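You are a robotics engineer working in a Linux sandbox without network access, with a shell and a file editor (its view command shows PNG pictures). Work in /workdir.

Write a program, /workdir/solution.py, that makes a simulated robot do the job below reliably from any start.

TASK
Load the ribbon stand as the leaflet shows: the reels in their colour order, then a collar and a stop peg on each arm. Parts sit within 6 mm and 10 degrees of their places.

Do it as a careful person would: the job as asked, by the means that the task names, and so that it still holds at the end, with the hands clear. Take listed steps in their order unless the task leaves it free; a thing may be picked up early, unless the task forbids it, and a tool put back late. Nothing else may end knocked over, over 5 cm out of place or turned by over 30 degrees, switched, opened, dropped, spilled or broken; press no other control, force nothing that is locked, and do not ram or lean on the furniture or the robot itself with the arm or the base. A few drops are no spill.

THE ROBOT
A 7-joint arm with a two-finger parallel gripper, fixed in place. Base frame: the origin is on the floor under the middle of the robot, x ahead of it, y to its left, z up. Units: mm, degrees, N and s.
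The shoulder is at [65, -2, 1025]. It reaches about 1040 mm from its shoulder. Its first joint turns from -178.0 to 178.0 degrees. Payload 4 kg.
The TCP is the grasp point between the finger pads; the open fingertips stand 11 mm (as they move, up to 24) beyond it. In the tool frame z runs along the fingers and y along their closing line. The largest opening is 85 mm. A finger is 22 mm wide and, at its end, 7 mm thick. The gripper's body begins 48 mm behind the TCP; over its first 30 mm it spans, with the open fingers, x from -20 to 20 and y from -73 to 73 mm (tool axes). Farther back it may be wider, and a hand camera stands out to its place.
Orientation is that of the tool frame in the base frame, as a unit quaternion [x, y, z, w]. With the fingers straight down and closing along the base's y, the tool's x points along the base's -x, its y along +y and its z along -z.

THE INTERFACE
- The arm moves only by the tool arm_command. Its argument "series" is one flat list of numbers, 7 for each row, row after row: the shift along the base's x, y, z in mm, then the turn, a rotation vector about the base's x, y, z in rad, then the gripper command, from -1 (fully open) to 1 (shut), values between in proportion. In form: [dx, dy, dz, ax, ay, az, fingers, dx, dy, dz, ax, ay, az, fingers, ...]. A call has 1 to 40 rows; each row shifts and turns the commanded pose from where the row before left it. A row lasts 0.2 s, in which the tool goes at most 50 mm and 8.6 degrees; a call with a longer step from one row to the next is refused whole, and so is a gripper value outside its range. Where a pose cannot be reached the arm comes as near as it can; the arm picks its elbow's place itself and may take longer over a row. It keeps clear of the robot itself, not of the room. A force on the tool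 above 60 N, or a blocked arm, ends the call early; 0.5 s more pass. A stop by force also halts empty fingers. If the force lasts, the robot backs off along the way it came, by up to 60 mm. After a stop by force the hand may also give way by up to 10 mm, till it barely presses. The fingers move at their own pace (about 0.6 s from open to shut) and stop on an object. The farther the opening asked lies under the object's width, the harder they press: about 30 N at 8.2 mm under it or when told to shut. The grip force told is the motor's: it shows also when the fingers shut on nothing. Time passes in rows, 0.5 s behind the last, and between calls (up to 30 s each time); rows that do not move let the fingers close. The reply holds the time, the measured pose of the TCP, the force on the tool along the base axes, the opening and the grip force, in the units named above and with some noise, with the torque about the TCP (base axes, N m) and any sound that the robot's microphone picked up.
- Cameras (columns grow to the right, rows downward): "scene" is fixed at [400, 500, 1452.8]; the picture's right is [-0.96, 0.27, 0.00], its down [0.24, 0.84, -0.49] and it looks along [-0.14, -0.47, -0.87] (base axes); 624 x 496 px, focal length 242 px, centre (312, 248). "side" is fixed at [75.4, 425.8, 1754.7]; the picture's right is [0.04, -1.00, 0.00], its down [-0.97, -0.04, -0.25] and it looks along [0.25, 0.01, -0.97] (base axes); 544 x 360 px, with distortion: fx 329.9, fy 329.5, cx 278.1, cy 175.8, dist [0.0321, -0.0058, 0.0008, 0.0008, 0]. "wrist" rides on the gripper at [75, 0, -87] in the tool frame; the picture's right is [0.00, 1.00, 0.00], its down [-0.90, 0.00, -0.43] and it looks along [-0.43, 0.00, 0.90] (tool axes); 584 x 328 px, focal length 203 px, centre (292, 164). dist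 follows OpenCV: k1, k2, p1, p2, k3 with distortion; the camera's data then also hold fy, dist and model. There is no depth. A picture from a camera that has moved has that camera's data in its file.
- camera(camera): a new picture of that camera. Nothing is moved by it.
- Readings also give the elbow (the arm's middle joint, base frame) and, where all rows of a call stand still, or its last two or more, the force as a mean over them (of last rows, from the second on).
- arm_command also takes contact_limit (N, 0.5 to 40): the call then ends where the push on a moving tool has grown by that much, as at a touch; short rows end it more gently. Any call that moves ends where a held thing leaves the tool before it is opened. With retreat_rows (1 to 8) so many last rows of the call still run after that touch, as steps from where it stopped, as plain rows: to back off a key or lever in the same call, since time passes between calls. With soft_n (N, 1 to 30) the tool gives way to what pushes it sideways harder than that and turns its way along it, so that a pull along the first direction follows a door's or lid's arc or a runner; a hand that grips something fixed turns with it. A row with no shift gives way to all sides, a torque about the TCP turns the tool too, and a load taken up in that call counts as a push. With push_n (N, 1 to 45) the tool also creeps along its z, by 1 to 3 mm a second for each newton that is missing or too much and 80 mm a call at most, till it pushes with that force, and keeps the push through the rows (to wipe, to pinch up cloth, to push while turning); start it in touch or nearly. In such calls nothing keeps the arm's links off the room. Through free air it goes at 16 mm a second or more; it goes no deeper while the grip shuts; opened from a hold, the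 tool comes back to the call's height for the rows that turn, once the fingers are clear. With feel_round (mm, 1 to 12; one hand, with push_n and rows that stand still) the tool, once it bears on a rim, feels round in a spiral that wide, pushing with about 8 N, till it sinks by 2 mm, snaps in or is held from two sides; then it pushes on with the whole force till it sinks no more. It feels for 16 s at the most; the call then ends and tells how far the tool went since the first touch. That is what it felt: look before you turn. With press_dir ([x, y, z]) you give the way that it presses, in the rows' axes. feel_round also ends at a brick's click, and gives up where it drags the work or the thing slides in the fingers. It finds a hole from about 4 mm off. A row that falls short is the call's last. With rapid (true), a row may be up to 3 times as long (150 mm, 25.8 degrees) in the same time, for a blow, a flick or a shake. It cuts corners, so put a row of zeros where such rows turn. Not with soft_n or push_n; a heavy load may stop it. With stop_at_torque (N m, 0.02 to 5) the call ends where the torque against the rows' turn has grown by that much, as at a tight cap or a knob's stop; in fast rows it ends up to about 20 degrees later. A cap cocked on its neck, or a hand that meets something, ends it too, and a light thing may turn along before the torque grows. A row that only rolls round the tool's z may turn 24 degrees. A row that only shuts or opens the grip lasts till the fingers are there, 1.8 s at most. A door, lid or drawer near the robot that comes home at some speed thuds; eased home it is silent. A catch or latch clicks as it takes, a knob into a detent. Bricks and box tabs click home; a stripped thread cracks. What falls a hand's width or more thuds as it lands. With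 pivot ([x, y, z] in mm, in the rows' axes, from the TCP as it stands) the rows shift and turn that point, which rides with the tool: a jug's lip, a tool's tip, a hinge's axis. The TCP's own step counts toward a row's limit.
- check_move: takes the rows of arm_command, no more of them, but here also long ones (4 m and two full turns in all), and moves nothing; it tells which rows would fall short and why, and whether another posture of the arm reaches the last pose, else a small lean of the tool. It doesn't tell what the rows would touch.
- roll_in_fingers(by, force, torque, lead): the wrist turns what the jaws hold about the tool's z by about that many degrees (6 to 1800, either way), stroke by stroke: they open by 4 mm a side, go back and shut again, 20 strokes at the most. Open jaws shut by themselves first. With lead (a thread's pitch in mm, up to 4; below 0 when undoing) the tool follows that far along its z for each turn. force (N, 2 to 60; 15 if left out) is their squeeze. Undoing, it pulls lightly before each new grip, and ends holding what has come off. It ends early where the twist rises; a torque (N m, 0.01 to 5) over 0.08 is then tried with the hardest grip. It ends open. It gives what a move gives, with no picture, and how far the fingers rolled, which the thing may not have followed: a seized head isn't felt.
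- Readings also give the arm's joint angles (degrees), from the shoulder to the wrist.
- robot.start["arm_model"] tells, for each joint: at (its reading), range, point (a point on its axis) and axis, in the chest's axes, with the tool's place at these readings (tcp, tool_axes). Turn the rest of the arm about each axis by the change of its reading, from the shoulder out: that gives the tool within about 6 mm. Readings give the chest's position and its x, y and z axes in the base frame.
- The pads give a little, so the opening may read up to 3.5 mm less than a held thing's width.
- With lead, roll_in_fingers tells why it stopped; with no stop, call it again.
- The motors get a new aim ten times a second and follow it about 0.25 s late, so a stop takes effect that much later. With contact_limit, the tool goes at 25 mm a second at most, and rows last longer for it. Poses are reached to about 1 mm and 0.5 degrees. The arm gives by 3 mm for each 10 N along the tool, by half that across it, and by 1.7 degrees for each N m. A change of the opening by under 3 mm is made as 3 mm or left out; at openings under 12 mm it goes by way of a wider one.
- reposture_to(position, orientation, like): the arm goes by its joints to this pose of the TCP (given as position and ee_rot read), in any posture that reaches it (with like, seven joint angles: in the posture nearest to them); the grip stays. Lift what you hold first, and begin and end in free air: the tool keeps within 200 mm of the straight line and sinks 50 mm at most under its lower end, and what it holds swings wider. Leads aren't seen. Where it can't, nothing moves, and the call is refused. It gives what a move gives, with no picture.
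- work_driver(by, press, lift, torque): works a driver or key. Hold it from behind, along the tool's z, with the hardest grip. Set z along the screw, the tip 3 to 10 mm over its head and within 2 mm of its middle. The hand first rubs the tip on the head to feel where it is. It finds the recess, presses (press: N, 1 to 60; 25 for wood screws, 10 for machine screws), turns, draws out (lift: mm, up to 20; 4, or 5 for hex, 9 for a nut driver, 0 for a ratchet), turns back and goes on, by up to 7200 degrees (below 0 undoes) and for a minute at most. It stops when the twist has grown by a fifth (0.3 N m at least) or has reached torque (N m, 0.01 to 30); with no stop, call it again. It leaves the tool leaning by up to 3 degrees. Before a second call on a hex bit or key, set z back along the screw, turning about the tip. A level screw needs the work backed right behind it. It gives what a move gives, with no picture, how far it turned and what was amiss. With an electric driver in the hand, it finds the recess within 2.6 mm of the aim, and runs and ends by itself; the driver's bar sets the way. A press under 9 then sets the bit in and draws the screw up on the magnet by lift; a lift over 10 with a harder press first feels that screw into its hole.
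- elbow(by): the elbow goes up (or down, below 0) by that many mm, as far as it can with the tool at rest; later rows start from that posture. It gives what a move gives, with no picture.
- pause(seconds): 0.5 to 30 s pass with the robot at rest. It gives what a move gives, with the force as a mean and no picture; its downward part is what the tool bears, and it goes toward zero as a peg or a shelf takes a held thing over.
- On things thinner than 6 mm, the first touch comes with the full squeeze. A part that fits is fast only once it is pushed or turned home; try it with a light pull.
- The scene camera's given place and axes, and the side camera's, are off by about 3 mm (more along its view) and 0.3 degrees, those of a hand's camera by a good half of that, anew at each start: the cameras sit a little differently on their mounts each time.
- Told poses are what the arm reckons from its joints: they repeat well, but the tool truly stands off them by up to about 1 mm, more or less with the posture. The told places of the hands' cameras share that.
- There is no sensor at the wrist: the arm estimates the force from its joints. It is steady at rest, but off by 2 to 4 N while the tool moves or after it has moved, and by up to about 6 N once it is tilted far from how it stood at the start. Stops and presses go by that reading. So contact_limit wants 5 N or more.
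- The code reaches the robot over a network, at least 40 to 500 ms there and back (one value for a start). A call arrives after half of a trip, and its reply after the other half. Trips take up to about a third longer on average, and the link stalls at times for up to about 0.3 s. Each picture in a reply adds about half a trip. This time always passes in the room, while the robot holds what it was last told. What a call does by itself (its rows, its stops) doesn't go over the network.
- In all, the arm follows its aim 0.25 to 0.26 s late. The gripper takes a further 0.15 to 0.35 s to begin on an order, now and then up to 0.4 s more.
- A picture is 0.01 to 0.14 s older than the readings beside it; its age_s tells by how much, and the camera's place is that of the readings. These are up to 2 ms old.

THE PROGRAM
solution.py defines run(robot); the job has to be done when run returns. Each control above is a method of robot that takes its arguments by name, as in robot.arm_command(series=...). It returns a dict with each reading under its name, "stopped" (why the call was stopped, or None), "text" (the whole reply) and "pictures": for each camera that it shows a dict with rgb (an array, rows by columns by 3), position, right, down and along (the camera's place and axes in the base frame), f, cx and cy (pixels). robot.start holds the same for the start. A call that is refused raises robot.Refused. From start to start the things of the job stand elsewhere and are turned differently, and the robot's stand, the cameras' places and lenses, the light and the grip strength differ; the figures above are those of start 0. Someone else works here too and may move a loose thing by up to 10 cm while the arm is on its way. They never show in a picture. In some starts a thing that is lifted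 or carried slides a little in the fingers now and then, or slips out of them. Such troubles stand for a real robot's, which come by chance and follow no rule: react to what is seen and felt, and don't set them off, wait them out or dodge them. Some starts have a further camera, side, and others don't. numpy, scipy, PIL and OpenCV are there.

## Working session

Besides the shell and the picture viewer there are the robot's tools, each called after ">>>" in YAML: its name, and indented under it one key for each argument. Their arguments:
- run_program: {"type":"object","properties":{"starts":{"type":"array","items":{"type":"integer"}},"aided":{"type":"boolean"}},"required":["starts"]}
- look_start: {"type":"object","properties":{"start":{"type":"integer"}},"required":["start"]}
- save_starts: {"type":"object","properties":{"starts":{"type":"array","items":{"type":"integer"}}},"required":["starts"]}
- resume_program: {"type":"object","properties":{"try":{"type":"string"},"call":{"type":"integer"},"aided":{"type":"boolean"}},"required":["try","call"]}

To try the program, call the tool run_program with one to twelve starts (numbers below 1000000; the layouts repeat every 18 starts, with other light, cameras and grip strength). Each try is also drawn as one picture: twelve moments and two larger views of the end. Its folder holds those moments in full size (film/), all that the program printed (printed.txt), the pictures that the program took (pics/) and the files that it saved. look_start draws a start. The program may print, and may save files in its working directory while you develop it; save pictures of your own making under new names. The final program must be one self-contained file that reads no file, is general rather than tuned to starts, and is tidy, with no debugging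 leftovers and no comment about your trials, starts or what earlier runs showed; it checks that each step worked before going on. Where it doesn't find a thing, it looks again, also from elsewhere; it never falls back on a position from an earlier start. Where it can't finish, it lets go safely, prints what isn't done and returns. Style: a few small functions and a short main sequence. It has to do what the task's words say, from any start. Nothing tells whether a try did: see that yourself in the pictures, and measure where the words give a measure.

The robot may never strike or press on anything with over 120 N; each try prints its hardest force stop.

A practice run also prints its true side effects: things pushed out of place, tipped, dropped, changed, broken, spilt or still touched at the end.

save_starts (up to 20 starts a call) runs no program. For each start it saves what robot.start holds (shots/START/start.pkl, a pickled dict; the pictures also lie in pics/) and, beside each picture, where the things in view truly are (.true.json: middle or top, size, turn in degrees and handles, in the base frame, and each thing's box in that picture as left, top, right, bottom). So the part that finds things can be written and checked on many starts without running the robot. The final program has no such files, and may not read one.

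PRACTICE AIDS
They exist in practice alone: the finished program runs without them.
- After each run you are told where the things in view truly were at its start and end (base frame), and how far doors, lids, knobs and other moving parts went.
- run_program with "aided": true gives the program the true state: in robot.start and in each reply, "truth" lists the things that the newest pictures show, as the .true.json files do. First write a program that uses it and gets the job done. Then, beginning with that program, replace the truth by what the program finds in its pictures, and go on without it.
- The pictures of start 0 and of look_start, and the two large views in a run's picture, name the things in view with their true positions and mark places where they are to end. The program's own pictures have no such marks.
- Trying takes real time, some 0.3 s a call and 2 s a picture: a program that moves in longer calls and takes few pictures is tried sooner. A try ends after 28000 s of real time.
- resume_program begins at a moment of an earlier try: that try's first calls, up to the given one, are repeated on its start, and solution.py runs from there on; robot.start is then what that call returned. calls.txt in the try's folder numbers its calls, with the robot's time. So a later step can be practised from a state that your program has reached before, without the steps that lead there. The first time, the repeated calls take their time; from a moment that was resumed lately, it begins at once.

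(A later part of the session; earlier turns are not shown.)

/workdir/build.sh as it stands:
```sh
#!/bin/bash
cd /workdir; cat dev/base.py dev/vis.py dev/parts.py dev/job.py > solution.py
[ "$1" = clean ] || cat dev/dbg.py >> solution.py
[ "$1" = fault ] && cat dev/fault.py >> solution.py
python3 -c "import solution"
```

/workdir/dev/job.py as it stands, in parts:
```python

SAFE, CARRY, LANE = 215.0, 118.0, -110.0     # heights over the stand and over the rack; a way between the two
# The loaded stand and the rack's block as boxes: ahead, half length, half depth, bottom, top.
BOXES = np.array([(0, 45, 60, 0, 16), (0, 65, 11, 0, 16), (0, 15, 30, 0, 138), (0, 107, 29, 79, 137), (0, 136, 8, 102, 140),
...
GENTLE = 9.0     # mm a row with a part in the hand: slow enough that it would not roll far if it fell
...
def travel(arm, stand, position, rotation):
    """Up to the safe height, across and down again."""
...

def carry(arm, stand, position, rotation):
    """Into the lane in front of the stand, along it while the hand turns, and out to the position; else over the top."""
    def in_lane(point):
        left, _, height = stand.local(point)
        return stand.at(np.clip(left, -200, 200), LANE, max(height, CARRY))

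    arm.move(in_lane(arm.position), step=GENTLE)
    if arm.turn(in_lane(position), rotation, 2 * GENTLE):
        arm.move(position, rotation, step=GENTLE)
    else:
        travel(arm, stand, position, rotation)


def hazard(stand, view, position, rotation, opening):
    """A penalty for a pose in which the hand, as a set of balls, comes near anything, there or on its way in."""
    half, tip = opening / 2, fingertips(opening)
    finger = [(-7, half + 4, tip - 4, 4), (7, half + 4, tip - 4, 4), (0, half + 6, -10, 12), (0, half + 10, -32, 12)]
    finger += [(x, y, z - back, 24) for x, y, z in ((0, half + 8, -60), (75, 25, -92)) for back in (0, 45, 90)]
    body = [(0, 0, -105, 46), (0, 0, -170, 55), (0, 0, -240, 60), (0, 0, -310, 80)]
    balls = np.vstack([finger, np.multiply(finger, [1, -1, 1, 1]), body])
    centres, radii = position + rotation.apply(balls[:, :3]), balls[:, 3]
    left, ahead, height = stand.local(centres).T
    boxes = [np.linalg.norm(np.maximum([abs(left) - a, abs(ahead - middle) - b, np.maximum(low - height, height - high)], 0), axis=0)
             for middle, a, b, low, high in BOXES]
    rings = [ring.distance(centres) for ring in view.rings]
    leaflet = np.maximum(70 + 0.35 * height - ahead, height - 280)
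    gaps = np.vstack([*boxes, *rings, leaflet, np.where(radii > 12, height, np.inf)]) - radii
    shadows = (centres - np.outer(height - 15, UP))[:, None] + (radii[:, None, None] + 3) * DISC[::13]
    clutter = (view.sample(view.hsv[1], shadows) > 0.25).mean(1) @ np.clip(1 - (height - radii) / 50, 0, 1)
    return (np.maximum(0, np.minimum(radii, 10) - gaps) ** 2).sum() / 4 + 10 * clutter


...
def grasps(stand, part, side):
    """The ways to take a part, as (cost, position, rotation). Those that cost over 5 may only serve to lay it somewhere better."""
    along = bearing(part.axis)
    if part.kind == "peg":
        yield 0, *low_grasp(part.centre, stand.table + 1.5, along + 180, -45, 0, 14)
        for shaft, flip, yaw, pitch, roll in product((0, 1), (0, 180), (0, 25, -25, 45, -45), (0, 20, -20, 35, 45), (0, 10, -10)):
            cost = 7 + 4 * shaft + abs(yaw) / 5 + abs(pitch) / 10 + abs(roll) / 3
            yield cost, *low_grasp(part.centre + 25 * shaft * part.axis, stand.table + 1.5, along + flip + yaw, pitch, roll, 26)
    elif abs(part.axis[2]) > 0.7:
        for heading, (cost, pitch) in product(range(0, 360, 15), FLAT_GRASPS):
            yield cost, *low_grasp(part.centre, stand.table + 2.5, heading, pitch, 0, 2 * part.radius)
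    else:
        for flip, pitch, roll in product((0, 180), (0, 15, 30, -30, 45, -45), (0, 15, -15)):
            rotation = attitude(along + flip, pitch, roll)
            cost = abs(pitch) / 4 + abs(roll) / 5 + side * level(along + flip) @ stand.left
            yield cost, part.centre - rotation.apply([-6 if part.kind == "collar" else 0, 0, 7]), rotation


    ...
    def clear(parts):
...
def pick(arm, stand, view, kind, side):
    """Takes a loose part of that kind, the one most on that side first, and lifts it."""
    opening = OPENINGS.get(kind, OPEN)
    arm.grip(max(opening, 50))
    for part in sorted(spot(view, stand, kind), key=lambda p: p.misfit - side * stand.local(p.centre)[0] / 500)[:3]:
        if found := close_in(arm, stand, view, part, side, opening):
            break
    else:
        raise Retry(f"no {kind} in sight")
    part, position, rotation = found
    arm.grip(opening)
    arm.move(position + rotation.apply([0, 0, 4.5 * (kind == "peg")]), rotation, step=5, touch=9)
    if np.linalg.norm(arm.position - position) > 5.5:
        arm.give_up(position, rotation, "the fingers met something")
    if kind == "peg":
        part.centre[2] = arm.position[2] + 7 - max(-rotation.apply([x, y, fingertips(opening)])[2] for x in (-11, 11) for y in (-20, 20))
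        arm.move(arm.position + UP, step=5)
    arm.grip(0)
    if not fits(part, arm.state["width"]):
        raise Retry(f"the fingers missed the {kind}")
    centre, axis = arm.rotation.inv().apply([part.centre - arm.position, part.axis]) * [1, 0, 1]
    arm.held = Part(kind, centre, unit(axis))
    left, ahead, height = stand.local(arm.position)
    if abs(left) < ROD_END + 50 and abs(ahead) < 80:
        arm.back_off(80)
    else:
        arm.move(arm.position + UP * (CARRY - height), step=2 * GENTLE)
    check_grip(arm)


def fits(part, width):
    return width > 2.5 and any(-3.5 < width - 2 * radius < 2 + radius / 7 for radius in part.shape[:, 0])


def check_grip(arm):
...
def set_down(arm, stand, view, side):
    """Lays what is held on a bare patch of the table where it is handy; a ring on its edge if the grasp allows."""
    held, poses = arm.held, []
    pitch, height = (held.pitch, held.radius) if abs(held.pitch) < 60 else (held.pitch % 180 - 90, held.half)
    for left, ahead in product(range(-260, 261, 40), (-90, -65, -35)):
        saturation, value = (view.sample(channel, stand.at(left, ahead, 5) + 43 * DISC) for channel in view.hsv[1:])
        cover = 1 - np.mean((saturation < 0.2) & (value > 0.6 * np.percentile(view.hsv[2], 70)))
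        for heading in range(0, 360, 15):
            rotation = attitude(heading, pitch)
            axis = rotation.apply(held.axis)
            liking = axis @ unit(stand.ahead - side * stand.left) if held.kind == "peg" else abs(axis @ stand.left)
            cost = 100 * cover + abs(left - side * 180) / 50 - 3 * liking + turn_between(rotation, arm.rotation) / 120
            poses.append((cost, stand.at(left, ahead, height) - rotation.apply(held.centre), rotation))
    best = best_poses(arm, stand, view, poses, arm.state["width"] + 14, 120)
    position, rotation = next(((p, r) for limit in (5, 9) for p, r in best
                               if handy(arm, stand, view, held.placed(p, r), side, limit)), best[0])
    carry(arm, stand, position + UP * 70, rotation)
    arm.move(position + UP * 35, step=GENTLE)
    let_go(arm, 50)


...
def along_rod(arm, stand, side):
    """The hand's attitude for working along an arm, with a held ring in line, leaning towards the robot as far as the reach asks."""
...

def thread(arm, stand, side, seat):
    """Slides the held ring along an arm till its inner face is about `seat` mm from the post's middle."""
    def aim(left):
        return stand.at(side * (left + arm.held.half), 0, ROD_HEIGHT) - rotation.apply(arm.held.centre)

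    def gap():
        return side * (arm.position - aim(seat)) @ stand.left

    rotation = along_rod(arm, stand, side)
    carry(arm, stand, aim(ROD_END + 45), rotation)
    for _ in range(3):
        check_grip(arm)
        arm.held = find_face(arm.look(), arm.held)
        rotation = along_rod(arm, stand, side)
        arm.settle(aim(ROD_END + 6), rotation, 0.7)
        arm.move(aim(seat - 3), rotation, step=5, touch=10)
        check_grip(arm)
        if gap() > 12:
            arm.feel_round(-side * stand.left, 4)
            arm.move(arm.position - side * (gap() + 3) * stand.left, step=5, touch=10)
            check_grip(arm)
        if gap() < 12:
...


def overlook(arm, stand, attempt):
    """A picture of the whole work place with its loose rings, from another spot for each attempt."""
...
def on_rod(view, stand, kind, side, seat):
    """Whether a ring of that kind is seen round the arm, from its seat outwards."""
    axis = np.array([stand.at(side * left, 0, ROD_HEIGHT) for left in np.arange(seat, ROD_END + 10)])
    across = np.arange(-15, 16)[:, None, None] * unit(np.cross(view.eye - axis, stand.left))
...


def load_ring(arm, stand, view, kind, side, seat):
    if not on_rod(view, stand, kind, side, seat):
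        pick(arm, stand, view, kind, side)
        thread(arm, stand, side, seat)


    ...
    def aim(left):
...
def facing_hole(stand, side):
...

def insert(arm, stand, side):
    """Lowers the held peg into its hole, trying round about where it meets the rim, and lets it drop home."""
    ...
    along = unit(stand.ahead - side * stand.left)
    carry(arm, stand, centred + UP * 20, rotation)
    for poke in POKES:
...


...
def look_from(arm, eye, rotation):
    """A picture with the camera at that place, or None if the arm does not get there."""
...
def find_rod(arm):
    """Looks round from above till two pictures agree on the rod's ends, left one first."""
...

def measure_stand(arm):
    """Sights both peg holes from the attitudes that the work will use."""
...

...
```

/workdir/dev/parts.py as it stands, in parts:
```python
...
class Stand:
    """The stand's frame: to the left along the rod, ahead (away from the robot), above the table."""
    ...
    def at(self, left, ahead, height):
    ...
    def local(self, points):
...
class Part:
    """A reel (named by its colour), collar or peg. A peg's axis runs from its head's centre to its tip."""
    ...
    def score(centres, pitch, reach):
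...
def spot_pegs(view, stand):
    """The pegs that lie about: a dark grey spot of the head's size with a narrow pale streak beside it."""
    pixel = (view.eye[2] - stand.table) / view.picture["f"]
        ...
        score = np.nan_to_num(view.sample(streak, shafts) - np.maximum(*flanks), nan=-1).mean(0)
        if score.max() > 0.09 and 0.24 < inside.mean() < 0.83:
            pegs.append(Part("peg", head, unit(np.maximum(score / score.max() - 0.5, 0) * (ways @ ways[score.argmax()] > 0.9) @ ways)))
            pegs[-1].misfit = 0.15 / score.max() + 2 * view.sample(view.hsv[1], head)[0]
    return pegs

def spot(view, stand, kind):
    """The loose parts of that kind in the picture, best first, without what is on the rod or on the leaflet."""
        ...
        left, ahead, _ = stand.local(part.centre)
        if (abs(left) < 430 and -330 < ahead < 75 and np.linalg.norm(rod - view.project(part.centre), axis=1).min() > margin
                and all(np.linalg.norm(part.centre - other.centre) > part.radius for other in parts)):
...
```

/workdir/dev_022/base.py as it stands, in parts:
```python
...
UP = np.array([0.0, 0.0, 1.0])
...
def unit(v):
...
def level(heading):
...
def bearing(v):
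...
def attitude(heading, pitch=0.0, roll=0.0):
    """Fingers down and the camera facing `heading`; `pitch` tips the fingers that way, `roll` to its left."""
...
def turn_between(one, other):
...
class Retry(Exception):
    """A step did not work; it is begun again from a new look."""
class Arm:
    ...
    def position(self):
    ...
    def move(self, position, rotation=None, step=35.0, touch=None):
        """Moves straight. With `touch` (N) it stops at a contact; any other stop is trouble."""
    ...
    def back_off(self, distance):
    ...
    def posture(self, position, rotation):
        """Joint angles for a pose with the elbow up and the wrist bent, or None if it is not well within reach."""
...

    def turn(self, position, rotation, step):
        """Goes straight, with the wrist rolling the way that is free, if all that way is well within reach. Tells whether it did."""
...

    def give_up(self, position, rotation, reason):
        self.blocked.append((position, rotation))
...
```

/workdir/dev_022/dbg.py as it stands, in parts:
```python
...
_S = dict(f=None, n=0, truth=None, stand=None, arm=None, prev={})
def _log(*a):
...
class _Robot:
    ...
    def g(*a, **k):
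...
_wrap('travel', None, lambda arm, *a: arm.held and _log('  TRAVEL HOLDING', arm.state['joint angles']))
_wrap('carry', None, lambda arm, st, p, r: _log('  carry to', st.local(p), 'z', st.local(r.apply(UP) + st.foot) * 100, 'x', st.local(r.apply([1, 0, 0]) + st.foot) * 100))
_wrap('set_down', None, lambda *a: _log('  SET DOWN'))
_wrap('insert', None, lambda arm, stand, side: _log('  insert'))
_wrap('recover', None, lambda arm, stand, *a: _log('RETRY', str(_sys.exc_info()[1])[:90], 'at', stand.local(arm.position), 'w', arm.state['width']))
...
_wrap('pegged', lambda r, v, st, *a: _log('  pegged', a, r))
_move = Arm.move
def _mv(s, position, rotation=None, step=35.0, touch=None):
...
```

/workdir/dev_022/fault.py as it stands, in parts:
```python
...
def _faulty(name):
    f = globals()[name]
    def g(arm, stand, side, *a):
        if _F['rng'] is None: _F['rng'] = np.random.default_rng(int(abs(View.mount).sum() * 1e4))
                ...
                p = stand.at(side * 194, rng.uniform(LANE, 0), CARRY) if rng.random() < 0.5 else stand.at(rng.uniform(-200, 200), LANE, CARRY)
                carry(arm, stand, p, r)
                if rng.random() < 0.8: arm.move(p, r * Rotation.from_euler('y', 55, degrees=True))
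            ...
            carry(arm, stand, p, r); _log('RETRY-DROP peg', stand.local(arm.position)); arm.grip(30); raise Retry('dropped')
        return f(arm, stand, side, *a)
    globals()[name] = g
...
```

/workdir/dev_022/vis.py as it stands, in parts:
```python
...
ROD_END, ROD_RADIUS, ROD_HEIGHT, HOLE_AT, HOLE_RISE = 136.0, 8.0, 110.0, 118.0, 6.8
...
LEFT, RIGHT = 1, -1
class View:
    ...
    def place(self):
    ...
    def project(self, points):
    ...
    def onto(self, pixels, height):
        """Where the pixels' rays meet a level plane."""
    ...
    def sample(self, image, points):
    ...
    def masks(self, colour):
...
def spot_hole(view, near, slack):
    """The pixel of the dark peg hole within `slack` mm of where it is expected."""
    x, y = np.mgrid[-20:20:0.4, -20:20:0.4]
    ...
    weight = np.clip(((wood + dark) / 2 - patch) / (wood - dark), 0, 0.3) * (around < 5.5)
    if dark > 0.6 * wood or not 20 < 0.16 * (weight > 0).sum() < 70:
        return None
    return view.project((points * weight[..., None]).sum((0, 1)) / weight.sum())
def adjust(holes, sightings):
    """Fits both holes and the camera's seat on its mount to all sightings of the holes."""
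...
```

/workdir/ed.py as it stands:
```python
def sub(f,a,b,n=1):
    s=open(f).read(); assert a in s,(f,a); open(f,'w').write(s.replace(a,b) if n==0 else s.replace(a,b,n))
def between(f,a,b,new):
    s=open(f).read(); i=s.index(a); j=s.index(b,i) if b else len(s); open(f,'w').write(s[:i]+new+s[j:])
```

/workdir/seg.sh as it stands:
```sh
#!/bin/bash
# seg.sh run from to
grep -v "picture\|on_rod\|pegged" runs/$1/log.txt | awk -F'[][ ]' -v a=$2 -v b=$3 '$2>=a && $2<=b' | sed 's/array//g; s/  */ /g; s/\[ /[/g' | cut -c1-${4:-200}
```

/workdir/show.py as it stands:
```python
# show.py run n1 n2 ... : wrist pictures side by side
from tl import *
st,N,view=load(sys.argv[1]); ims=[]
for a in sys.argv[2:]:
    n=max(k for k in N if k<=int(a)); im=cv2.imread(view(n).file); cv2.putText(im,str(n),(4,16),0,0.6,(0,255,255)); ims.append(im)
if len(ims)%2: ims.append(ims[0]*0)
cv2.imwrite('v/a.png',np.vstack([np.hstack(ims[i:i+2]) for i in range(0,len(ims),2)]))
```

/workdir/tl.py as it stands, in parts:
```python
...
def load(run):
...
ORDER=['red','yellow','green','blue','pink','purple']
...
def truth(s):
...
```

```bash
cd /workdir && grep "NEW PLACE" runs/022_start{48,50,52,54,56,59}/log.txt | cut -c6-130 | sed 's/  */ /g; s/log.txt//' | head -30; ./seg.sh 022_start48 312 362 200 | grep -v "guarded\|release\|rings\|shutting"; python3 show.py 022_start48 324 360 366 384
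python3 - <<'EOF'
import sys; sys.path.insert(0,'/workdir')
from tl import *
o=[]
for s in range(18):
    T,st=truth(s)
    for cam in ('scene','side','wrist'):
        try: L=[t for t in json.load(open(f'shots/{s}/pics/000_{cam}.true.json'))['things'] if t['name']=='leaflet']
        except FileNotFoundError: continue
        if L: break
    t=L[0]; c=np.array(t['centre']); u=level(t['yaw']); w=np.cross(UP,u); w*=np.sign(w@st.ahead)
    o.append([st.local(c+k*210*u-96*w)[:2].round().astype(int).tolist() for k in (1,-1)])
print(o, t['size'])
EOF
```

```text
022_start48/:[297 654s] NEW PLACE stop peg [-170.8 -84.8 4.6] -17.0 90
022_start48/:[321 704s] NEW PLACE stop peg [-119.9 -74.9 21.6] -129.0 0
022_start50/:[74 125s] NEW PLACE narrow ribbon reel [-192.7 50. 27.9] 46.0 90
022_start52/:[121 207s] NEW PLACE narrow ribbon reel [ 197.4 -109.3 27.5] -135.0 90
022_start52/:[245 428s] NEW PLACE stop peg [185.4 -91.6 5.5] -164.0 90
022_start52/:[245 428s] NEW PLACE wooden collar [1377.2 376. -711.5] -57.0 90
022_start54/:[148 252s] NEW PLACE narrow ribbon reel [120.6 16.7 12.4] 121.0 180
022_start54/:[178 309s] NEW PLACE narrow ribbon reel [179.2 -35. 28.4] -105.0 90
022_start54/:[254 437s] NEW PLACE narrow ribbon reel [133.2 -85.1 12.4] 152.0 180
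022_start54/:[284 500s] NEW PLACE narrow ribbon reel [259.1 -62.7 28.4] 30.0 90
022_start54/:[441 775s] NEW PLACE stop peg [ 87.9 -82.2 6.4] -90.0 90
022_start56/:[89 195s] NEW PLACE narrow ribbon reel [-219.5 -35.7 28. ] -45.0 90
022_start56/:[112 239s] NEW PLACE narrow ribbon reel [-219.6 -50.6 28. ] 44.0 90
022_start56/:[157 369s] NEW PLACE narrow ribbon reel [-142.4 -62.1 28. ] -15.0 90
022_start56/:[206 505s] NEW PLACE narrow ribbon reel [-258.5 -37. 28. ] 30.0 90
022_start56/:[255 636s] NEW PLACE narrow ribbon reel [-179.8 -35.2 28. ] 45.0 90
022_start56/:[305 772s] NEW PLACE narrow ribbon reel [ 57. -93.4 28. ] 90.0 90
022_start56/:[338 840s] NEW PLACE narrow ribbon reel [-155.8 25.1 28. ] -138.0 90
022_start56/:[366 895s] NEW PLACE narrow ribbon reel [-217.1 -30.9 28. ] -151.0 90
022_start56/:[412 1025s] NEW PLACE narrow ribbon reel [-141.1 -65. 28. ] 165.0 90
022_start56/:[462 1160s] NEW PLACE narrow ribbon reel [-258.9 -30.6 28. ] -135.0 90
022_start56/:[555 1422s] NEW PLACE narrow ribbon reel [-259.8 -34.1 28. ] -135.0 90
022_start56/:[606 1554s] NEW PLACE narrow ribbon reel [-178.6 -63.6 28. ] -135.0 90
022_start56/:[731 1869s] NEW PLACE narrow ribbon reel [-259.4 -64.6 28. ] -135.0 90
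022_start59/:[71 108s] NEW PLACE narrow ribbon reel [ -211.1 -1052.8 -701.6] -135.0 90
[316 692s] arm_command STOP stopped in row 5: the held thing left the tool [0.3, -0.2, 1.9] w 0.0
[316 694s] RETRY stopped in row 5: the held thing left the tool; the commanded pose is now the measured one at [-130.8 -72.3 181. ] w 0.0
[319 699s] OVERLOOK 2
[321 704s] NEW PLACE stop peg [-119.9 -74.9 21.6] -129.0 0
[322 708s] spot peg eye 467 [276.8 -75.4 7. ] ax 16/0 m0.36 err [0.2 -0.1 2.4] | [40.8 7.1 7. ] ax 10/0 m1.86 err [147.8 83.3 -14.6]
[325 715s] spot peg eye 244 [277.8 -73.7 7. ] ax 10/0 m0.27 err [1.2 1.7 2.4]
[327 718s] spot peg eye 188 [278.2 -75.1 7. ] ax 10/0 m0.27 err [1.6 0.3 2.4] | [13.3 -173.3 7. ] ax -80/0 m1.91 err [120.2 -97.1 -14.6]
[328 720s] close_in (([283.5, -82.6, 26.2]), ([-170., 0., -135.]))
[334 731s] picked peg [-8. -0. 17.2] [0.7 -0. 0.7] w 14.1
[334 731s] insert
[334 731s] carry to [-130.7 -12.7 180.3] z [50. 50. -70.7] x [-50. -50. -70.7]
[347 753s] peg in hand (([2.5, 0.2, 26.5]), 0) est [1.2 -0. 26.4] tcp [-130.6 -11.7 167.2]
[357 777s] OVERLOOK 0
[361 787s] spot peg eye 467 [30.9 7.8 7. ] ax 100/0 m1.85 err [137.9 84.1 -14.6]
[361 787s] RETRY out of reach at [0. -251.3 359.3] w 50.4Traceback (most recent call last):
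  File "<stdin>", line 10, in <module>
IndexError: list index out of range
```

View /workdir/v/a.png

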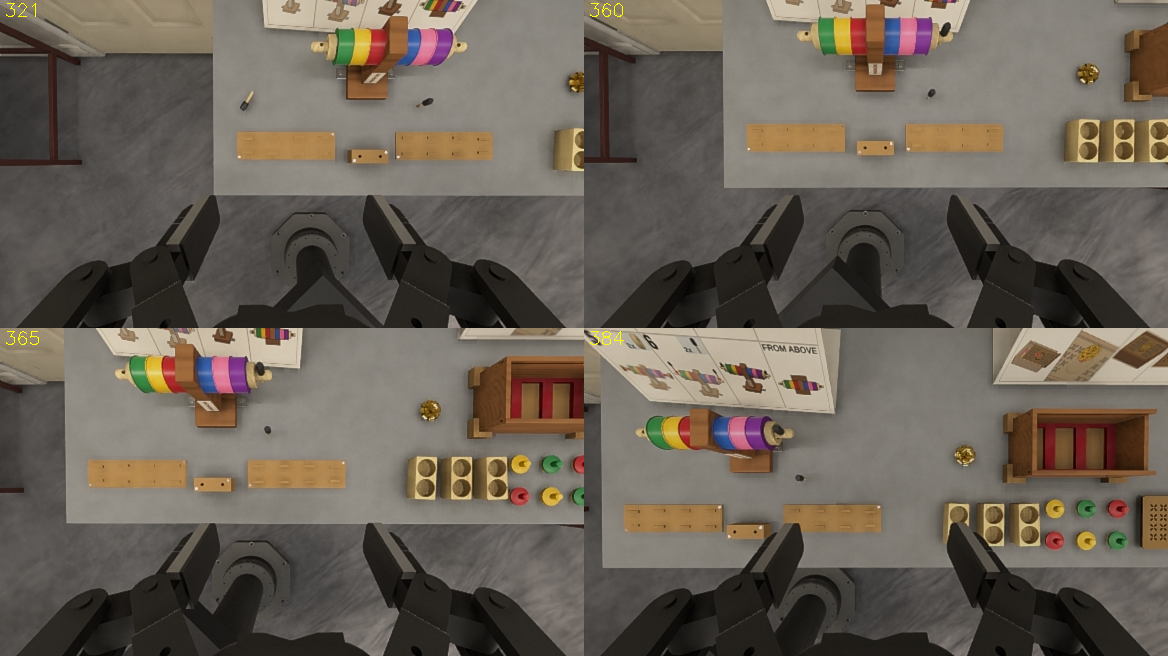

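```bash
cd /workdir && python3 - <<'EOF'
import sys; sys.path.insert(0,'/workdir')
from tl import *
for s in range(18):
    T,st=truth(s); L=[]
    for f in glob.glob(f'shots/{s}/pics/000_*.true.json'): L+=[t for t in json.load(open(f))['things'] if t['name']=='leaflet']
    o=set()
    for t in L:
        c=np.array(t['centre']); u=level(t['yaw']); w=np.cross(UP,u); w*=np.sign(w@st.ahead)
        o.add(str([st.local(c+k*210*u-96*w)[:2].round().astype(int).tolist() for k in (1,-1)]))
    print(s,*o)
EOF
python3 show.py 022_start50 74 77 105 111
```

```text
0
1
2
3
4
5
6
7
8
9
10
11 [[-175, 152], [243, 116]]
12
13
14
15
16
17
```

View /workdir/v/a.png

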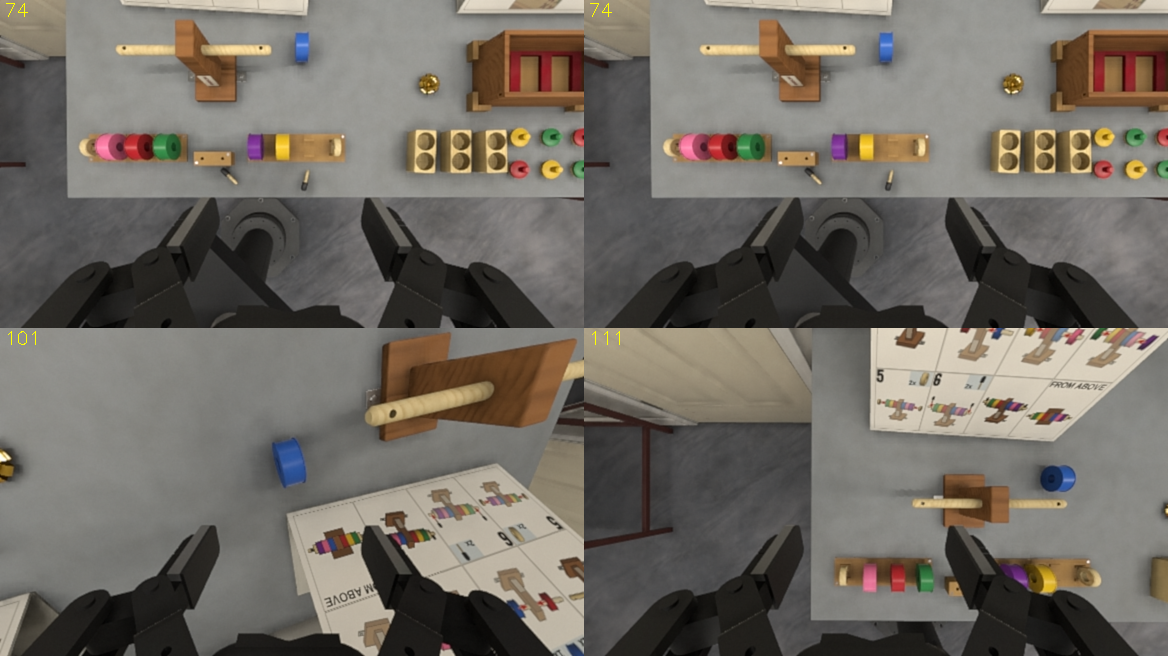

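```bash
cd /workdir && python3 - <<'EOF'
import sys; sys.path.insert(0,'/workdir')
from tl import *
seen={}
for run in sorted(glob.glob('runs/01[6789]_*')+glob.glob('runs/02*')):
    s=int(run.split('t')[-1]); T,st=truth(s)
    L=[t for l in pickle.load(open(run+'/looks.pkl','rb')) for t in l[4] or [] if t['name']=='leaflet']
    if not L: continue
    t=L[0]; c=np.array(t['centre']); u=level(t['yaw']); w=np.cross(UP,u); w*=np.sign(w@st.ahead)
    seen.setdefault(s%18,set()).add(str([st.local(c+k*210*u-96*w)[:2].round().astype(int).tolist() for k in (1,-1)]))
for s in sorted(seen): print(s,*seen[s])
EOF
```

```text
Traceback (most recent call last):
  File "<stdin>", line 6, in <module>
FileNotFoundError: [Errno 2] No such file or directory: 'runs/016_start1/looks.pkl'
```

```bash
cd /workdir && python3 - <<'EOF'
import sys; sys.path.insert(0,'/workdir')
from tl import *
seen={}
for run in sorted(glob.glob('runs/01[789]_*')+glob.glob('runs/02*')):
    s=int(run.split('t')[-1]); T,st=truth(s)
    L=[t for l in pickle.load(open(run+'/looks.pkl','rb')) for t in l[4] or [] if t['name']=='leaflet']
    if not L: continue
    t=L[0]; c=np.array(t['centre']); u=level(t['yaw']); w=np.cross(UP,u); w*=np.sign(w@st.ahead)
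    seen.setdefault(s%18,set()).add(str([st.local(c+k*210*u-96*w)[:2].round().astype(int).tolist() for k in (1,-1)]))
for s in sorted(seen): print(s,*seen[s])
EOF
```

```text
0 [[-300, 107], [120, 122]]
1 [[-136, 188], [283, 159]]
2 [[-147, 126], [268, 60]]
3 [[-212, 55], [203, 120]]
4 [[-124, 175], [286, 87]]
5 [[-111, 123], [307, 79]]
6 [[-258, 174], [160, 130]]
7 [[-160, 34], [234, 177]]
8 [[-300, 62], [119, 91]]
9 [[-128, 121], [282, 34]]
10 [[-99, 97], [315, 170]]
11 [[-175, 152], [243, 116]]
12 [[-188, 73], [231, 102]]
13 [[-163, 155], [254, 206]]
14 [[-207, 137], [213, 159]]
15 [[-245, 213], [162, 111]]
16 [[-202, 108], [217, 86]]
17 [[-225, 173], [173, 37]]
```

```bash
cd /workdir && python3 - <<'EOF'
from ed import *
B='dev/base.py'; V='dev/vis.py'; P='dev/parts.py'; J='dev/job.py'
# holes
sub(V,'''    if dark > 0.6 * wood or not 20 < 0.16 * (weight > 0).sum() < 70:
''','''    pale = view.sample(np.float32(view.masks("collar")[-1]), points[abs(around - 6.5) < 0.5]).mean()
    if dark > 0.6 * wood or pale < 0.5 or not 20 < 0.16 * (weight > 0).sum() < 70:
''')
sub(V,'"""The pixel of the dark peg hole within','"""The pixel of the dark peg hole, with pale wood round it, within')
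between(J,'def measure_stand(','STEPS = ','''def sight_holes(arm, higher):
    """Sights both peg holes from the attitudes that the work will use."""
    ends = find_rod(arm)
    holes = ends.mean(0) + (ends - ends.mean(0)) * HOLE_AT / ROD_END + UP * HOLE_RISE
    sightings = []
    for side, inserting, (back, across, up) in product((LEFT, RIGHT), (False, True), ((130, 0, 200), (120, 60, 150), (140, -60, 140))):
        stand = Stand(holes)
        rotation = facing_hole(stand, side) if inserting else along_rod(arm, stand, side)
        way = level(bearing(rotation.apply([-1, 0, 0])))
        eye = stand.holes[side] - way * back + np.cross(UP, way) * across + UP * (up + higher)
        if not inserting:
            eye += way * 50 - stand.ahead * 60 + UP * 40
        if view := look_from(arm, eye, rotation):
            pixels = [spot_hole(view, hole, 15 if len(sightings) < 3 else 5) for hole in holes]
            sightings += [(view, i, pixel) for i, pixel in enumerate(pixels) if pixel is not None]
            holes = adjust(holes, sightings)
    agreeing = [i for view, i, pixel in sightings if np.linalg.norm(view.place().project(holes[i]) - pixel) < 1.2]
    if min(agreeing.count(0), agreeing.count(1)) < 4:
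        raise Retry("the peg holes are not seen")
    return Stand(holes)


def measure_stand(arm):
    for higher in (0, 25, 50):
        with suppress(Retry):
            return sight_holes(arm, higher)
    raise Retry("the stand is not found")


''')
# on the rod
sub(J,'for left in np.arange(seat, ROD_END + 10)])','for left in np.arange(seat, ROD_END - 2)])')
sub(J,'''    if not on_rod(view, stand, kind, side, seat):
''','''    if not (on_rod(view, stand, kind, side, seat) and on_rod(overlook(arm, stand, 3), stand, kind, side, seat)):
''')
# leaflet
sub(J,'''    leaflet = np.maximum(70 + 0.35 * height - ahead, height - 280)
    gaps = np.vstack([*boxes, *rings, leaflet, np.where(radii > 12, height, np.inf)]) - radii
''','''    gaps = np.vstack([*boxes, *rings, np.where(radii > 12, height, np.inf)]) - radii
    towards_leaflet = max(0, (ahead + radii - 0.35 * height - 50).max())
''')
sub(J,'.sum() / 4 + 10 * clutter','.sum() / 4 + 10 * clutter + towards_leaflet / 2')
sub(P,'-330 < ahead < 75','-330 < ahead < 170')
# carrying
between(B,'    def turn(self','    def give_up','''    def glide(self, position, rotation, step, clear):
        """Goes straight, with the wrist rolling the way that is free, if all that way is in reach and `clear`. Tells whether it did."""
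        like, origin, start = self.posture(position, rotation), self.position, self.rotation
        if like is None:
            return False
        roll = UP * np.radians(self.state["joint angles"][6] - like[6])
        rest = (rotation * (start * Rotation.from_rotvec(roll)).inv()).as_rotvec()
        stages = int(abs(roll[2]) + np.linalg.norm(rest)) + 1
        way = [(origin + share * (position - origin), Rotation.from_rotvec(share * rest) * start * Rotation.from_rotvec(share * roll))
               for share in np.linspace(0, 1, 8 * stages + 1)[1:]]
        if not all(clear(*pose) and self.posture(*pose) is not None for pose in way):
            return False
        for pose in way[7::8]:
            self.move(*pose, step)
        return turn_between(self.rotation, rotation) < 5

''')
between(J,'def carry(','def hazard','''def carry(arm, stand, view, position, rotation):
    """Takes what is held out to the lane in front of the stand, along it while the hand turns, and on to the position.
    A ring stays low while that way is clear, so that it could not fall far. Where the lane is out of reach, it goes over the top."""
    def through(lane, height, limit):
        here, there = stand.local(arm.position), stand.local(position)
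        legs = [(np.clip(here[0], -200, 200), lane, arm.rotation, GENTLE), (np.clip(there[0], -200, 200), lane, rotation, 2 * GENTLE),
                (*there[:2], rotation, GENTLE)]
        return all(arm.glide(stand.at(left, ahead, height), turned, step, lambda *pose: hazard(stand, view, *pose, width) < limit)
                   for left, ahead, turned, step in legs)

    width, high = arm.state["width"], max(CARRY, stand.local(position)[2])
    if arm.held.kind == "peg" or not through(*LOW_LANE, 20):
        arm.move(np.append(arm.position[:2], stand.table + CARRY), step=2 * GENTLE)
        if not through(HIGH_LANE, high, np.inf):
            travel(arm, stand, position, rotation)
    arm.move(position, rotation, step=GENTLE)


''')
sub(J,'''SAFE, CARRY, LANE = 215.0, 118.0, -110.0     # heights over the stand and over the rack; a way between the two
''','''SAFE, CARRY = 215.0, 118.0     # heights over the stand and over the rack
HIGH_LANE, LOW_LANE = -110.0, (-95.0, 62.0)     # ways between the two: how far ahead, and how high the low one is
''')
between(J,'''    left, ahead, height = stand.local(arm.position)
    if abs(left) < ROD_END + 50''','def fits','''    left, ahead, _ = stand.local(arm.position)
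    if abs(left) < ROD_END + 50 and abs(ahead) < 80:
        arm.back_off(80)
    else:
        arm.move(arm.position + UP * 10, step=GENTLE)
    check_grip(arm)


''')
sub(J,'''    carry(arm, stand, position + UP * 70, rotation)
    arm.move(position + UP * 35, step=GENTLE)
''','''    carry(arm, stand, view, position + UP * 30, rotation)
''')
sub(J,'def thread(arm, stand, side, seat)','def thread(arm, stand, view, side, seat)')
sub(J,'thread(arm, stand, side, seat)','thread(arm, stand, view, side, seat)')
sub(J,'carry(arm, stand, aim(ROD_END + 45)','carry(arm, stand, view, aim(ROD_END + 45)')
sub(J,'def insert(arm, stand, side)','def insert(arm, stand, view, side)')
sub(J,'insert(arm, stand, side)','insert(arm, stand, view, side)')
sub(J,'carry(arm, stand, centred','carry(arm, stand, view, centred')
# upright peg
sub(P,'''    """The pegs that lie about: a dark grey spot of the head's size with a narrow pale streak beside it."""''',
'''    """The loose pegs: a dark grey spot of the head's size, with a narrow pale streak beside it unless the peg stands on its tip."""''')
between(P,'        if score.max() > 0.09 and','    return pegs','''        tint = 2 * view.sample(view.hsv[1], head)[0]
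        if score.max() > 0.09 and 0.24 < inside.mean() < 0.83:
            pegs.append(Part("peg", head, unit(np.maximum(score / score.max() - 0.5, 0) * (ways @ ways[score.argmax()] > 0.9) @ ways)))
            pegs[-1].misfit = 0.15 / score.max() + tint
        if 0.15 < inside.mean() < 0.83 and score.max() < 0.25 and dark < 0.5 * around:
            pegs.append(Part("peg", view.onto(view.project(head), stand.table + 37), -UP))
            pegs[-1].misfit = 0.6 + tint
''')
sub(J,'''    if part.kind == "peg":
        yield 0,''','''    if part.kind == "peg" and part.axis[2]:
        for heading, (cost, pitch) in product(range(0, 360, 15), ((0, 45), (7, -45))):
            rotation = attitude(heading, pitch)
            yield cost + side * level(heading) @ stand.left, part.centre - rotation.apply([0, 0, 17]), rotation
    elif part.kind == "peg":
        yield 0,''')
sub(J,'''    arm.move(position + rotation.apply([0, 0, 4.5 * (kind == "peg")]), rotation, step=5, touch=9)''','''    feels_table = kind == "peg" and not part.axis[2]
    arm.move(position + rotation.apply([0, 0, 4.5 * feels_table]), rotation, step=5, touch=9)''')
sub(J,'''    if kind == "peg":
        part.centre[2]''','''    if feels_table:
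        part.centre[2]''')
D='dev/dbg.py'
sub(D,"lambda arm, st, p, r: _log('  carry to'","lambda arm, st, v, p, r: _log('  carry to'")
sub(D,"lambda arm, stand, side: _log('  insert')","lambda *a: _log('  insert')")
sub(D,"_move = Arm.move","""_glide = Arm.glide
def _gl(s, p, *a):
    ok = _glide(s, p, *a)
    if not ok: _log('    NO GLIDE to', _S['stand'].local(p))
    return ok
Arm.glide = _gl
_move = Arm.move""")
F='dev/fault.py'
sub(F,'def g(arm, stand, side, *a)','def g(arm, stand, view, side, *a)'); sub(F,'f(arm, stand, side, *a)','f(arm, stand, view, side, *a)')
sub(F,'carry(arm, stand, p, r)','carry(arm, stand, view, p, r)',0); sub(F,'LANE','HIGH_LANE',0)
EOF
./build.sh
cat > t40.py <<'EOF'
# false sightings in overlook views
from tl import *
import re
for run in sys.argv[1:]:
    st,N,view=load(run); L=open(f'runs/{run}/log.txt').read()
    for m,kind in re.findall(r"\[(\d+) \d+s\]\s+spot (peg|collar|green) eye",L)[:16]:
        n=max(k for k in N if k<=int(m)); v=view(n)
        for k in ([kind] if kind!='green' else ORDER):
            T=[(np.array(t['centre'])-(13*level(t['yaw']+90) if k=='peg' and t['tilt']>20 else -13*UP*(k=='peg')),t['tilt']) for t in v.truth if {'peg':'stop peg','collar':'collar'}.get(k,'reel') in t['name']]
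            for p in spot(v,st,k):
                e,tilt=min([(np.linalg.norm(p.centre-t),tl) for t,tl in T] or [(99,0)])
                if (e>9 and p.misfit<1.2) or (k=='peg' and (p.axis[2] or tilt<20) and p.misfit<1.2): print(run[4:],n,k,st.local(p.centre).round().astype(int),'eye %.0f m%.2f e%.0f'%(st.local(v.eye)[2],p.misfit,e),'UP'*bool(p.axis[2]),'tilt',tilt)
EOF
(python3 t40.py 022_start{48,49,51,53} 018_start{5,6,7} > v/o1.txt &  python3 t40.py 022_start{54,55,58} 019_start{27,29,31,32} > v/o2.txt; wait); cat v/o1.txt v/o2.txt | wc -l;  cat v/o1.txt v/o2.txt | head -70
```

```text
78
start48 297 peg [-397 -310   37] eye 467 m0.81 e308 UP tilt 90
start48 297 peg [-406 -323   37] eye 467 m0.83 e324 UP tilt 90
start48 297 peg [  62 -312   37] eye 467 m0.85 e321 UP tilt 90
start48 297 peg [  72 -325   37] eye 467 m0.88 e324 UP tilt 90
start48 301 peg [202 -95  37] eye 244 m0.74 e83 UP tilt 90
start48 301 peg [266 -79   7] eye 244 m0.78 e12  tilt 90
start48 321 peg [-118  -74   37] eye 467 m0.69 e3 UP tilt 0
start48 321 peg [ -61 -314   37] eye 467 m0.86 e246 UP tilt 0
start48 321 peg [ -68 -324   37] eye 467 m0.86 e254 UP tilt 0
start48 321 peg [ 408 -324   37] eye 467 m0.93 e284 UP tilt 90
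start48 321 peg [ 400 -313   37] eye 467 m0.94 e270 UP tilt 90
start49 273 peg [-215 -325   37] eye 473 m0.81 e79 UP tilt 90
start49 298 peg [-384 -305   37] eye 473 m0.81 e272 UP tilt 90
start49 304 peg [-51 -94   7] eye 192 m0.35 e9  tilt 90
start49 333 peg [-215 -325   37] eye 473 m0.83 e288 UP tilt 90
start51 258 peg [-217 -323   37] eye 473 m0.73 e412 UP tilt 90
start51 258 peg [ 222 -328   37] eye 473 m0.74 e245 UP tilt 90
start51 289 peg [-388 -304   37] eye 474 m0.71 e301 UP tilt 90
start51 327 peg [-219 -323   37] eye 474 m0.71 e350 UP tilt 5
start53 217 collar [388  99  22] eye 471 m1.09 e289  tilt 90
start53 262 peg [-228 -324   37] eye 471 m0.75 e141 UP tilt 90
start53 262 peg [ 220 -329   37] eye 471 m0.78 e314 UP tilt 90
start53 288 peg [-397 -307   37] eye 471 m0.75 e281 UP tilt 90
start53 292 peg [ -49 -125   37] eye 248 m0.69 e50 UP tilt 90
start53 294 peg [ -57 -121   37] eye 190 m0.64 e56 UP tilt 90
start53 326 peg [-228 -327   37] eye 471 m0.76 e304 UP tilt 90
start53 326 peg [ 219 -325   37] eye 471 m0.77 e311 UP tilt 90
start5 272 peg [-225 -329   37] eye 472 m0.87 e330 UP tilt 90
start5 278 peg [-275 -310    7] eye 202 m0.70 e295  tilt 90
start5 296 peg [-395 -312   37] eye 472 m0.79 e301 UP tilt 90
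start5 296 peg [-404 -325   37] eye 472 m0.83 e316 UP tilt 90
start5 300 peg [  80 -232   37] eye 250 m0.70 e69 UP tilt 90
start6 256 peg [-230 -328   37] eye 472 m0.69 e275 UP tilt 90
start6 262 peg [  62 -184    7] eye 185 m1.19 e113  tilt 90
start6 280 peg [-408 -320   37] eye 471 m0.75 e299 UP tilt 90
start6 280 peg [-400 -308   37] eye 471 m0.79 e284 UP tilt 90
start6 302 peg [ -60 -307   37] eye 471 m0.69 e208 UP tilt 90
start6 302 peg [ -67 -317   37] eye 471 m0.72 e215 UP tilt 90
start6 302 peg [ 391 -309   37] eye 471 m0.78 e395 UP tilt 90
start7 265 peg [-225 -325   37] eye 471 m0.77 e133 UP tilt 90
start7 265 peg [ 220 -329   37] eye 471 m0.80 e267 UP tilt 90
start7 290 peg [-403 -318   37] eye 471 m0.75 e317 UP tilt 90
start7 290 peg [-395 -307   37] eye 471 m0.75 e302 UP tilt 90
start7 290 peg [  52 -311   37] eye 471 m0.78 e360 UP tilt 90
start7 326 peg [-226 -327   37] eye 471 m0.79 e356 UP tilt 5
start55 292 peg [-411 -329   37] eye 467 m0.74 e355 UP tilt 90
start55 292 peg [-401 -315   37] eye 467 m0.75 e337 UP tilt 90
start55 292 peg [  66 -321   37] eye 467 m0.80 e252 UP tilt 90
start55 296 peg [ 49 -83  37] eye 245 m0.65 e61 UP tilt 90
start58 289 peg [-402 -326   37] eye 470 m0.79 e305 UP tilt 90
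start58 289 peg [  57 -314   37] eye 470 m0.79 e361 UP tilt 90
start58 289 peg [  67 -328   37] eye 470 m0.80 e378 UP tilt 90
start58 289 peg [-392 -313   37] eye 470 m0.81 e289 UP tilt 90
start27 260 peg [ 223 -330   37] eye 472 m0.70 e95 UP tilt 90
start27 260 peg [-220 -328   37] eye 472 m0.76 e455 UP tilt 90
start27 284 peg [-398 -318   37] eye 472 m0.72 e547 UP tilt 90
start27 284 peg [-390 -306   37] eye 472 m0.79 e535 UP tilt 90
start27 288 peg [ -1 -21   7] eye 249 m1.05 e123  tilt 90
start27 292 peg [173 148  37] eye 264 m0.68 e253 UP tilt 90
start29 273 peg [-218 -126   37] eye 262 m0.73 e137 UP tilt 90
start29 294 peg [-408 -326   37] eye 470 m0.67 e305 UP tilt 90
start29 294 peg [  52 -313   37] eye 470 m0.73 e218 UP tilt 90
start29 294 peg [-400 -315   37] eye 470 m0.74 e291 UP tilt 90
start29 298 peg [  -2 -108   37] eye 248 m0.64 e58 UP tilt 90
start29 298 peg [-336 -110   37] eye 248 m0.68 e123 UP tilt 90
start29 298 peg [-238 -206   37] eye 248 m0.71 e122 UP tilt 90
start29 300 peg [ -12 -105   37] eye 189 m0.63 e65 UP tilt 90
start29 330 peg [ 165 -309   37] eye 470 m0.64 e246 UP tilt 90
start31 277 peg [-225 -325   37] eye 471 m0.76 e84 UP tilt 90
start31 337 peg [ 224 -326   37] eye 471 m0.79 e355 UP tilt 90
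```

```bash
cd /workdir && python3 - <<'EOF'
from ed import *
P='dev/parts.py'
sub(P,"if 0.15 < inside.mean() < 0.83 and score.max() < 0.25 and dark < 0.5 * around:","if 0.15 < inside.mean() < 0.83 and score.max() < 0.25 and view.sample(value, head + 24 * ways).min() > 1.8 * dark:")
EOF
sed -n '/^def spot_pegs/,/return pegs/p' dev/parts.py; ./build.sh
(python3 t40.py 022_start{48,49,51,53} 018_start{5,6,7} > v/o1.txt &  python3 t40.py 022_start{54,55,58} 019_start{27,29,31,32} > v/o2.txt; wait); cat v/o1.txt v/o2.txt | wc -l;  cat v/o1.txt v/o2.txt | head -40
```

```text
def spot_pegs(view, stand):
    """The loose pegs: a dark grey spot of the head's size, with a narrow pale streak beside it unless the peg stands on its tip."""
    pixel = (view.eye[2] - stand.table) / view.picture["f"]
    value = cv2.GaussianBlur(view.hsv[2], (0, 0), 3.5 / pixel)
    table = np.percentile(value, 70)
    streak = cv2.GaussianBlur(view.rgb @ np.float32([0, 2, -1.2]), (0, 0), 1 / pixel) / table
    spots = np.argwhere((value == cv2.erode(value, np.ones((7, 7)))) & (value < 0.7 * table))[:, ::-1] + 0.5
    ways, pegs = np.c_[WAYS, np.zeros(len(WAYS))], []
    for head in view.onto(spots, stand.table + 7):
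        dark, around = view.sample(value, head)[0], np.median(view.sample(value, head + 20 * ways))
        if not around > max(1.4 * dark, 0.6 * table):
            continue
        for _ in range(3):
            inside = view.sample(view.hsv[2], head + 15.5 * DISC) < 0.6 * dark + 0.4 * around
            head = head + np.average(15.5 * DISC, 0, inside + 1e-6)
        shafts = head + np.array([18, 24, 30])[:, None, None] * ways
        flanks = [view.sample(streak, shafts + side * np.cross(ways, UP)) for side in (-8, 8)]
        score = np.nan_to_num(view.sample(streak, shafts) - np.maximum(*flanks), nan=-1).mean(0)
        tint = 2 * view.sample(view.hsv[1], head)[0]
        if score.max() > 0.09 and 0.24 < inside.mean() < 0.83:
            pegs.append(Part("peg", head, unit(np.maximum(score / score.max() - 0.5, 0) * (ways @ ways[score.argmax()] > 0.9) @ ways)))
            pegs[-1].misfit = 0.15 / score.max() + tint
        if 0.15 < inside.mean() < 0.83 and score.max() < 0.25 and view.sample(value, head + 24 * ways).min() > 1.8 * dark:
            pegs.append(Part("peg", view.onto(view.project(head), stand.table + 37), -UP))
            pegs[-1].misfit = 0.6 + tint
    return pegs
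16
start48 301 peg [202 -95  37] eye 244 m0.74 e83 UP tilt 90
start48 301 peg [266 -79   7] eye 244 m0.78 e12  tilt 90
start48 321 peg [-118  -74   37] eye 467 m0.69 e3 UP tilt 0
start49 304 peg [-51 -94   7] eye 192 m0.35 e9  tilt 90
start53 217 collar [388  99  22] eye 471 m1.09 e289  tilt 90
start53 292 peg [ -49 -125   37] eye 248 m0.69 e50 UP tilt 90
start53 294 peg [ -57 -121   37] eye 190 m0.64 e56 UP tilt 90
start5 278 peg [-275 -310    7] eye 202 m0.70 e295  tilt 90
start5 300 peg [  80 -232   37] eye 250 m0.70 e69 UP tilt 90
start6 262 peg [  62 -184    7] eye 185 m1.19 e113  tilt 90
start55 296 peg [ 49 -83  37] eye 245 m0.65 e61 UP tilt 90
start27 288 peg [ -1 -21   7] eye 249 m1.05 e123  tilt 90
start29 298 peg [  -2 -108   37] eye 248 m0.64 e58 UP tilt 90
start29 300 peg [ -12 -105   37] eye 189 m0.63 e65 UP tilt 90
start32 213 collar [358 111  22] eye 474 m0.93 e291  tilt 90
start32 311 peg [ -29 -218    7] eye 192 m0.73 e9  tilt 90
```

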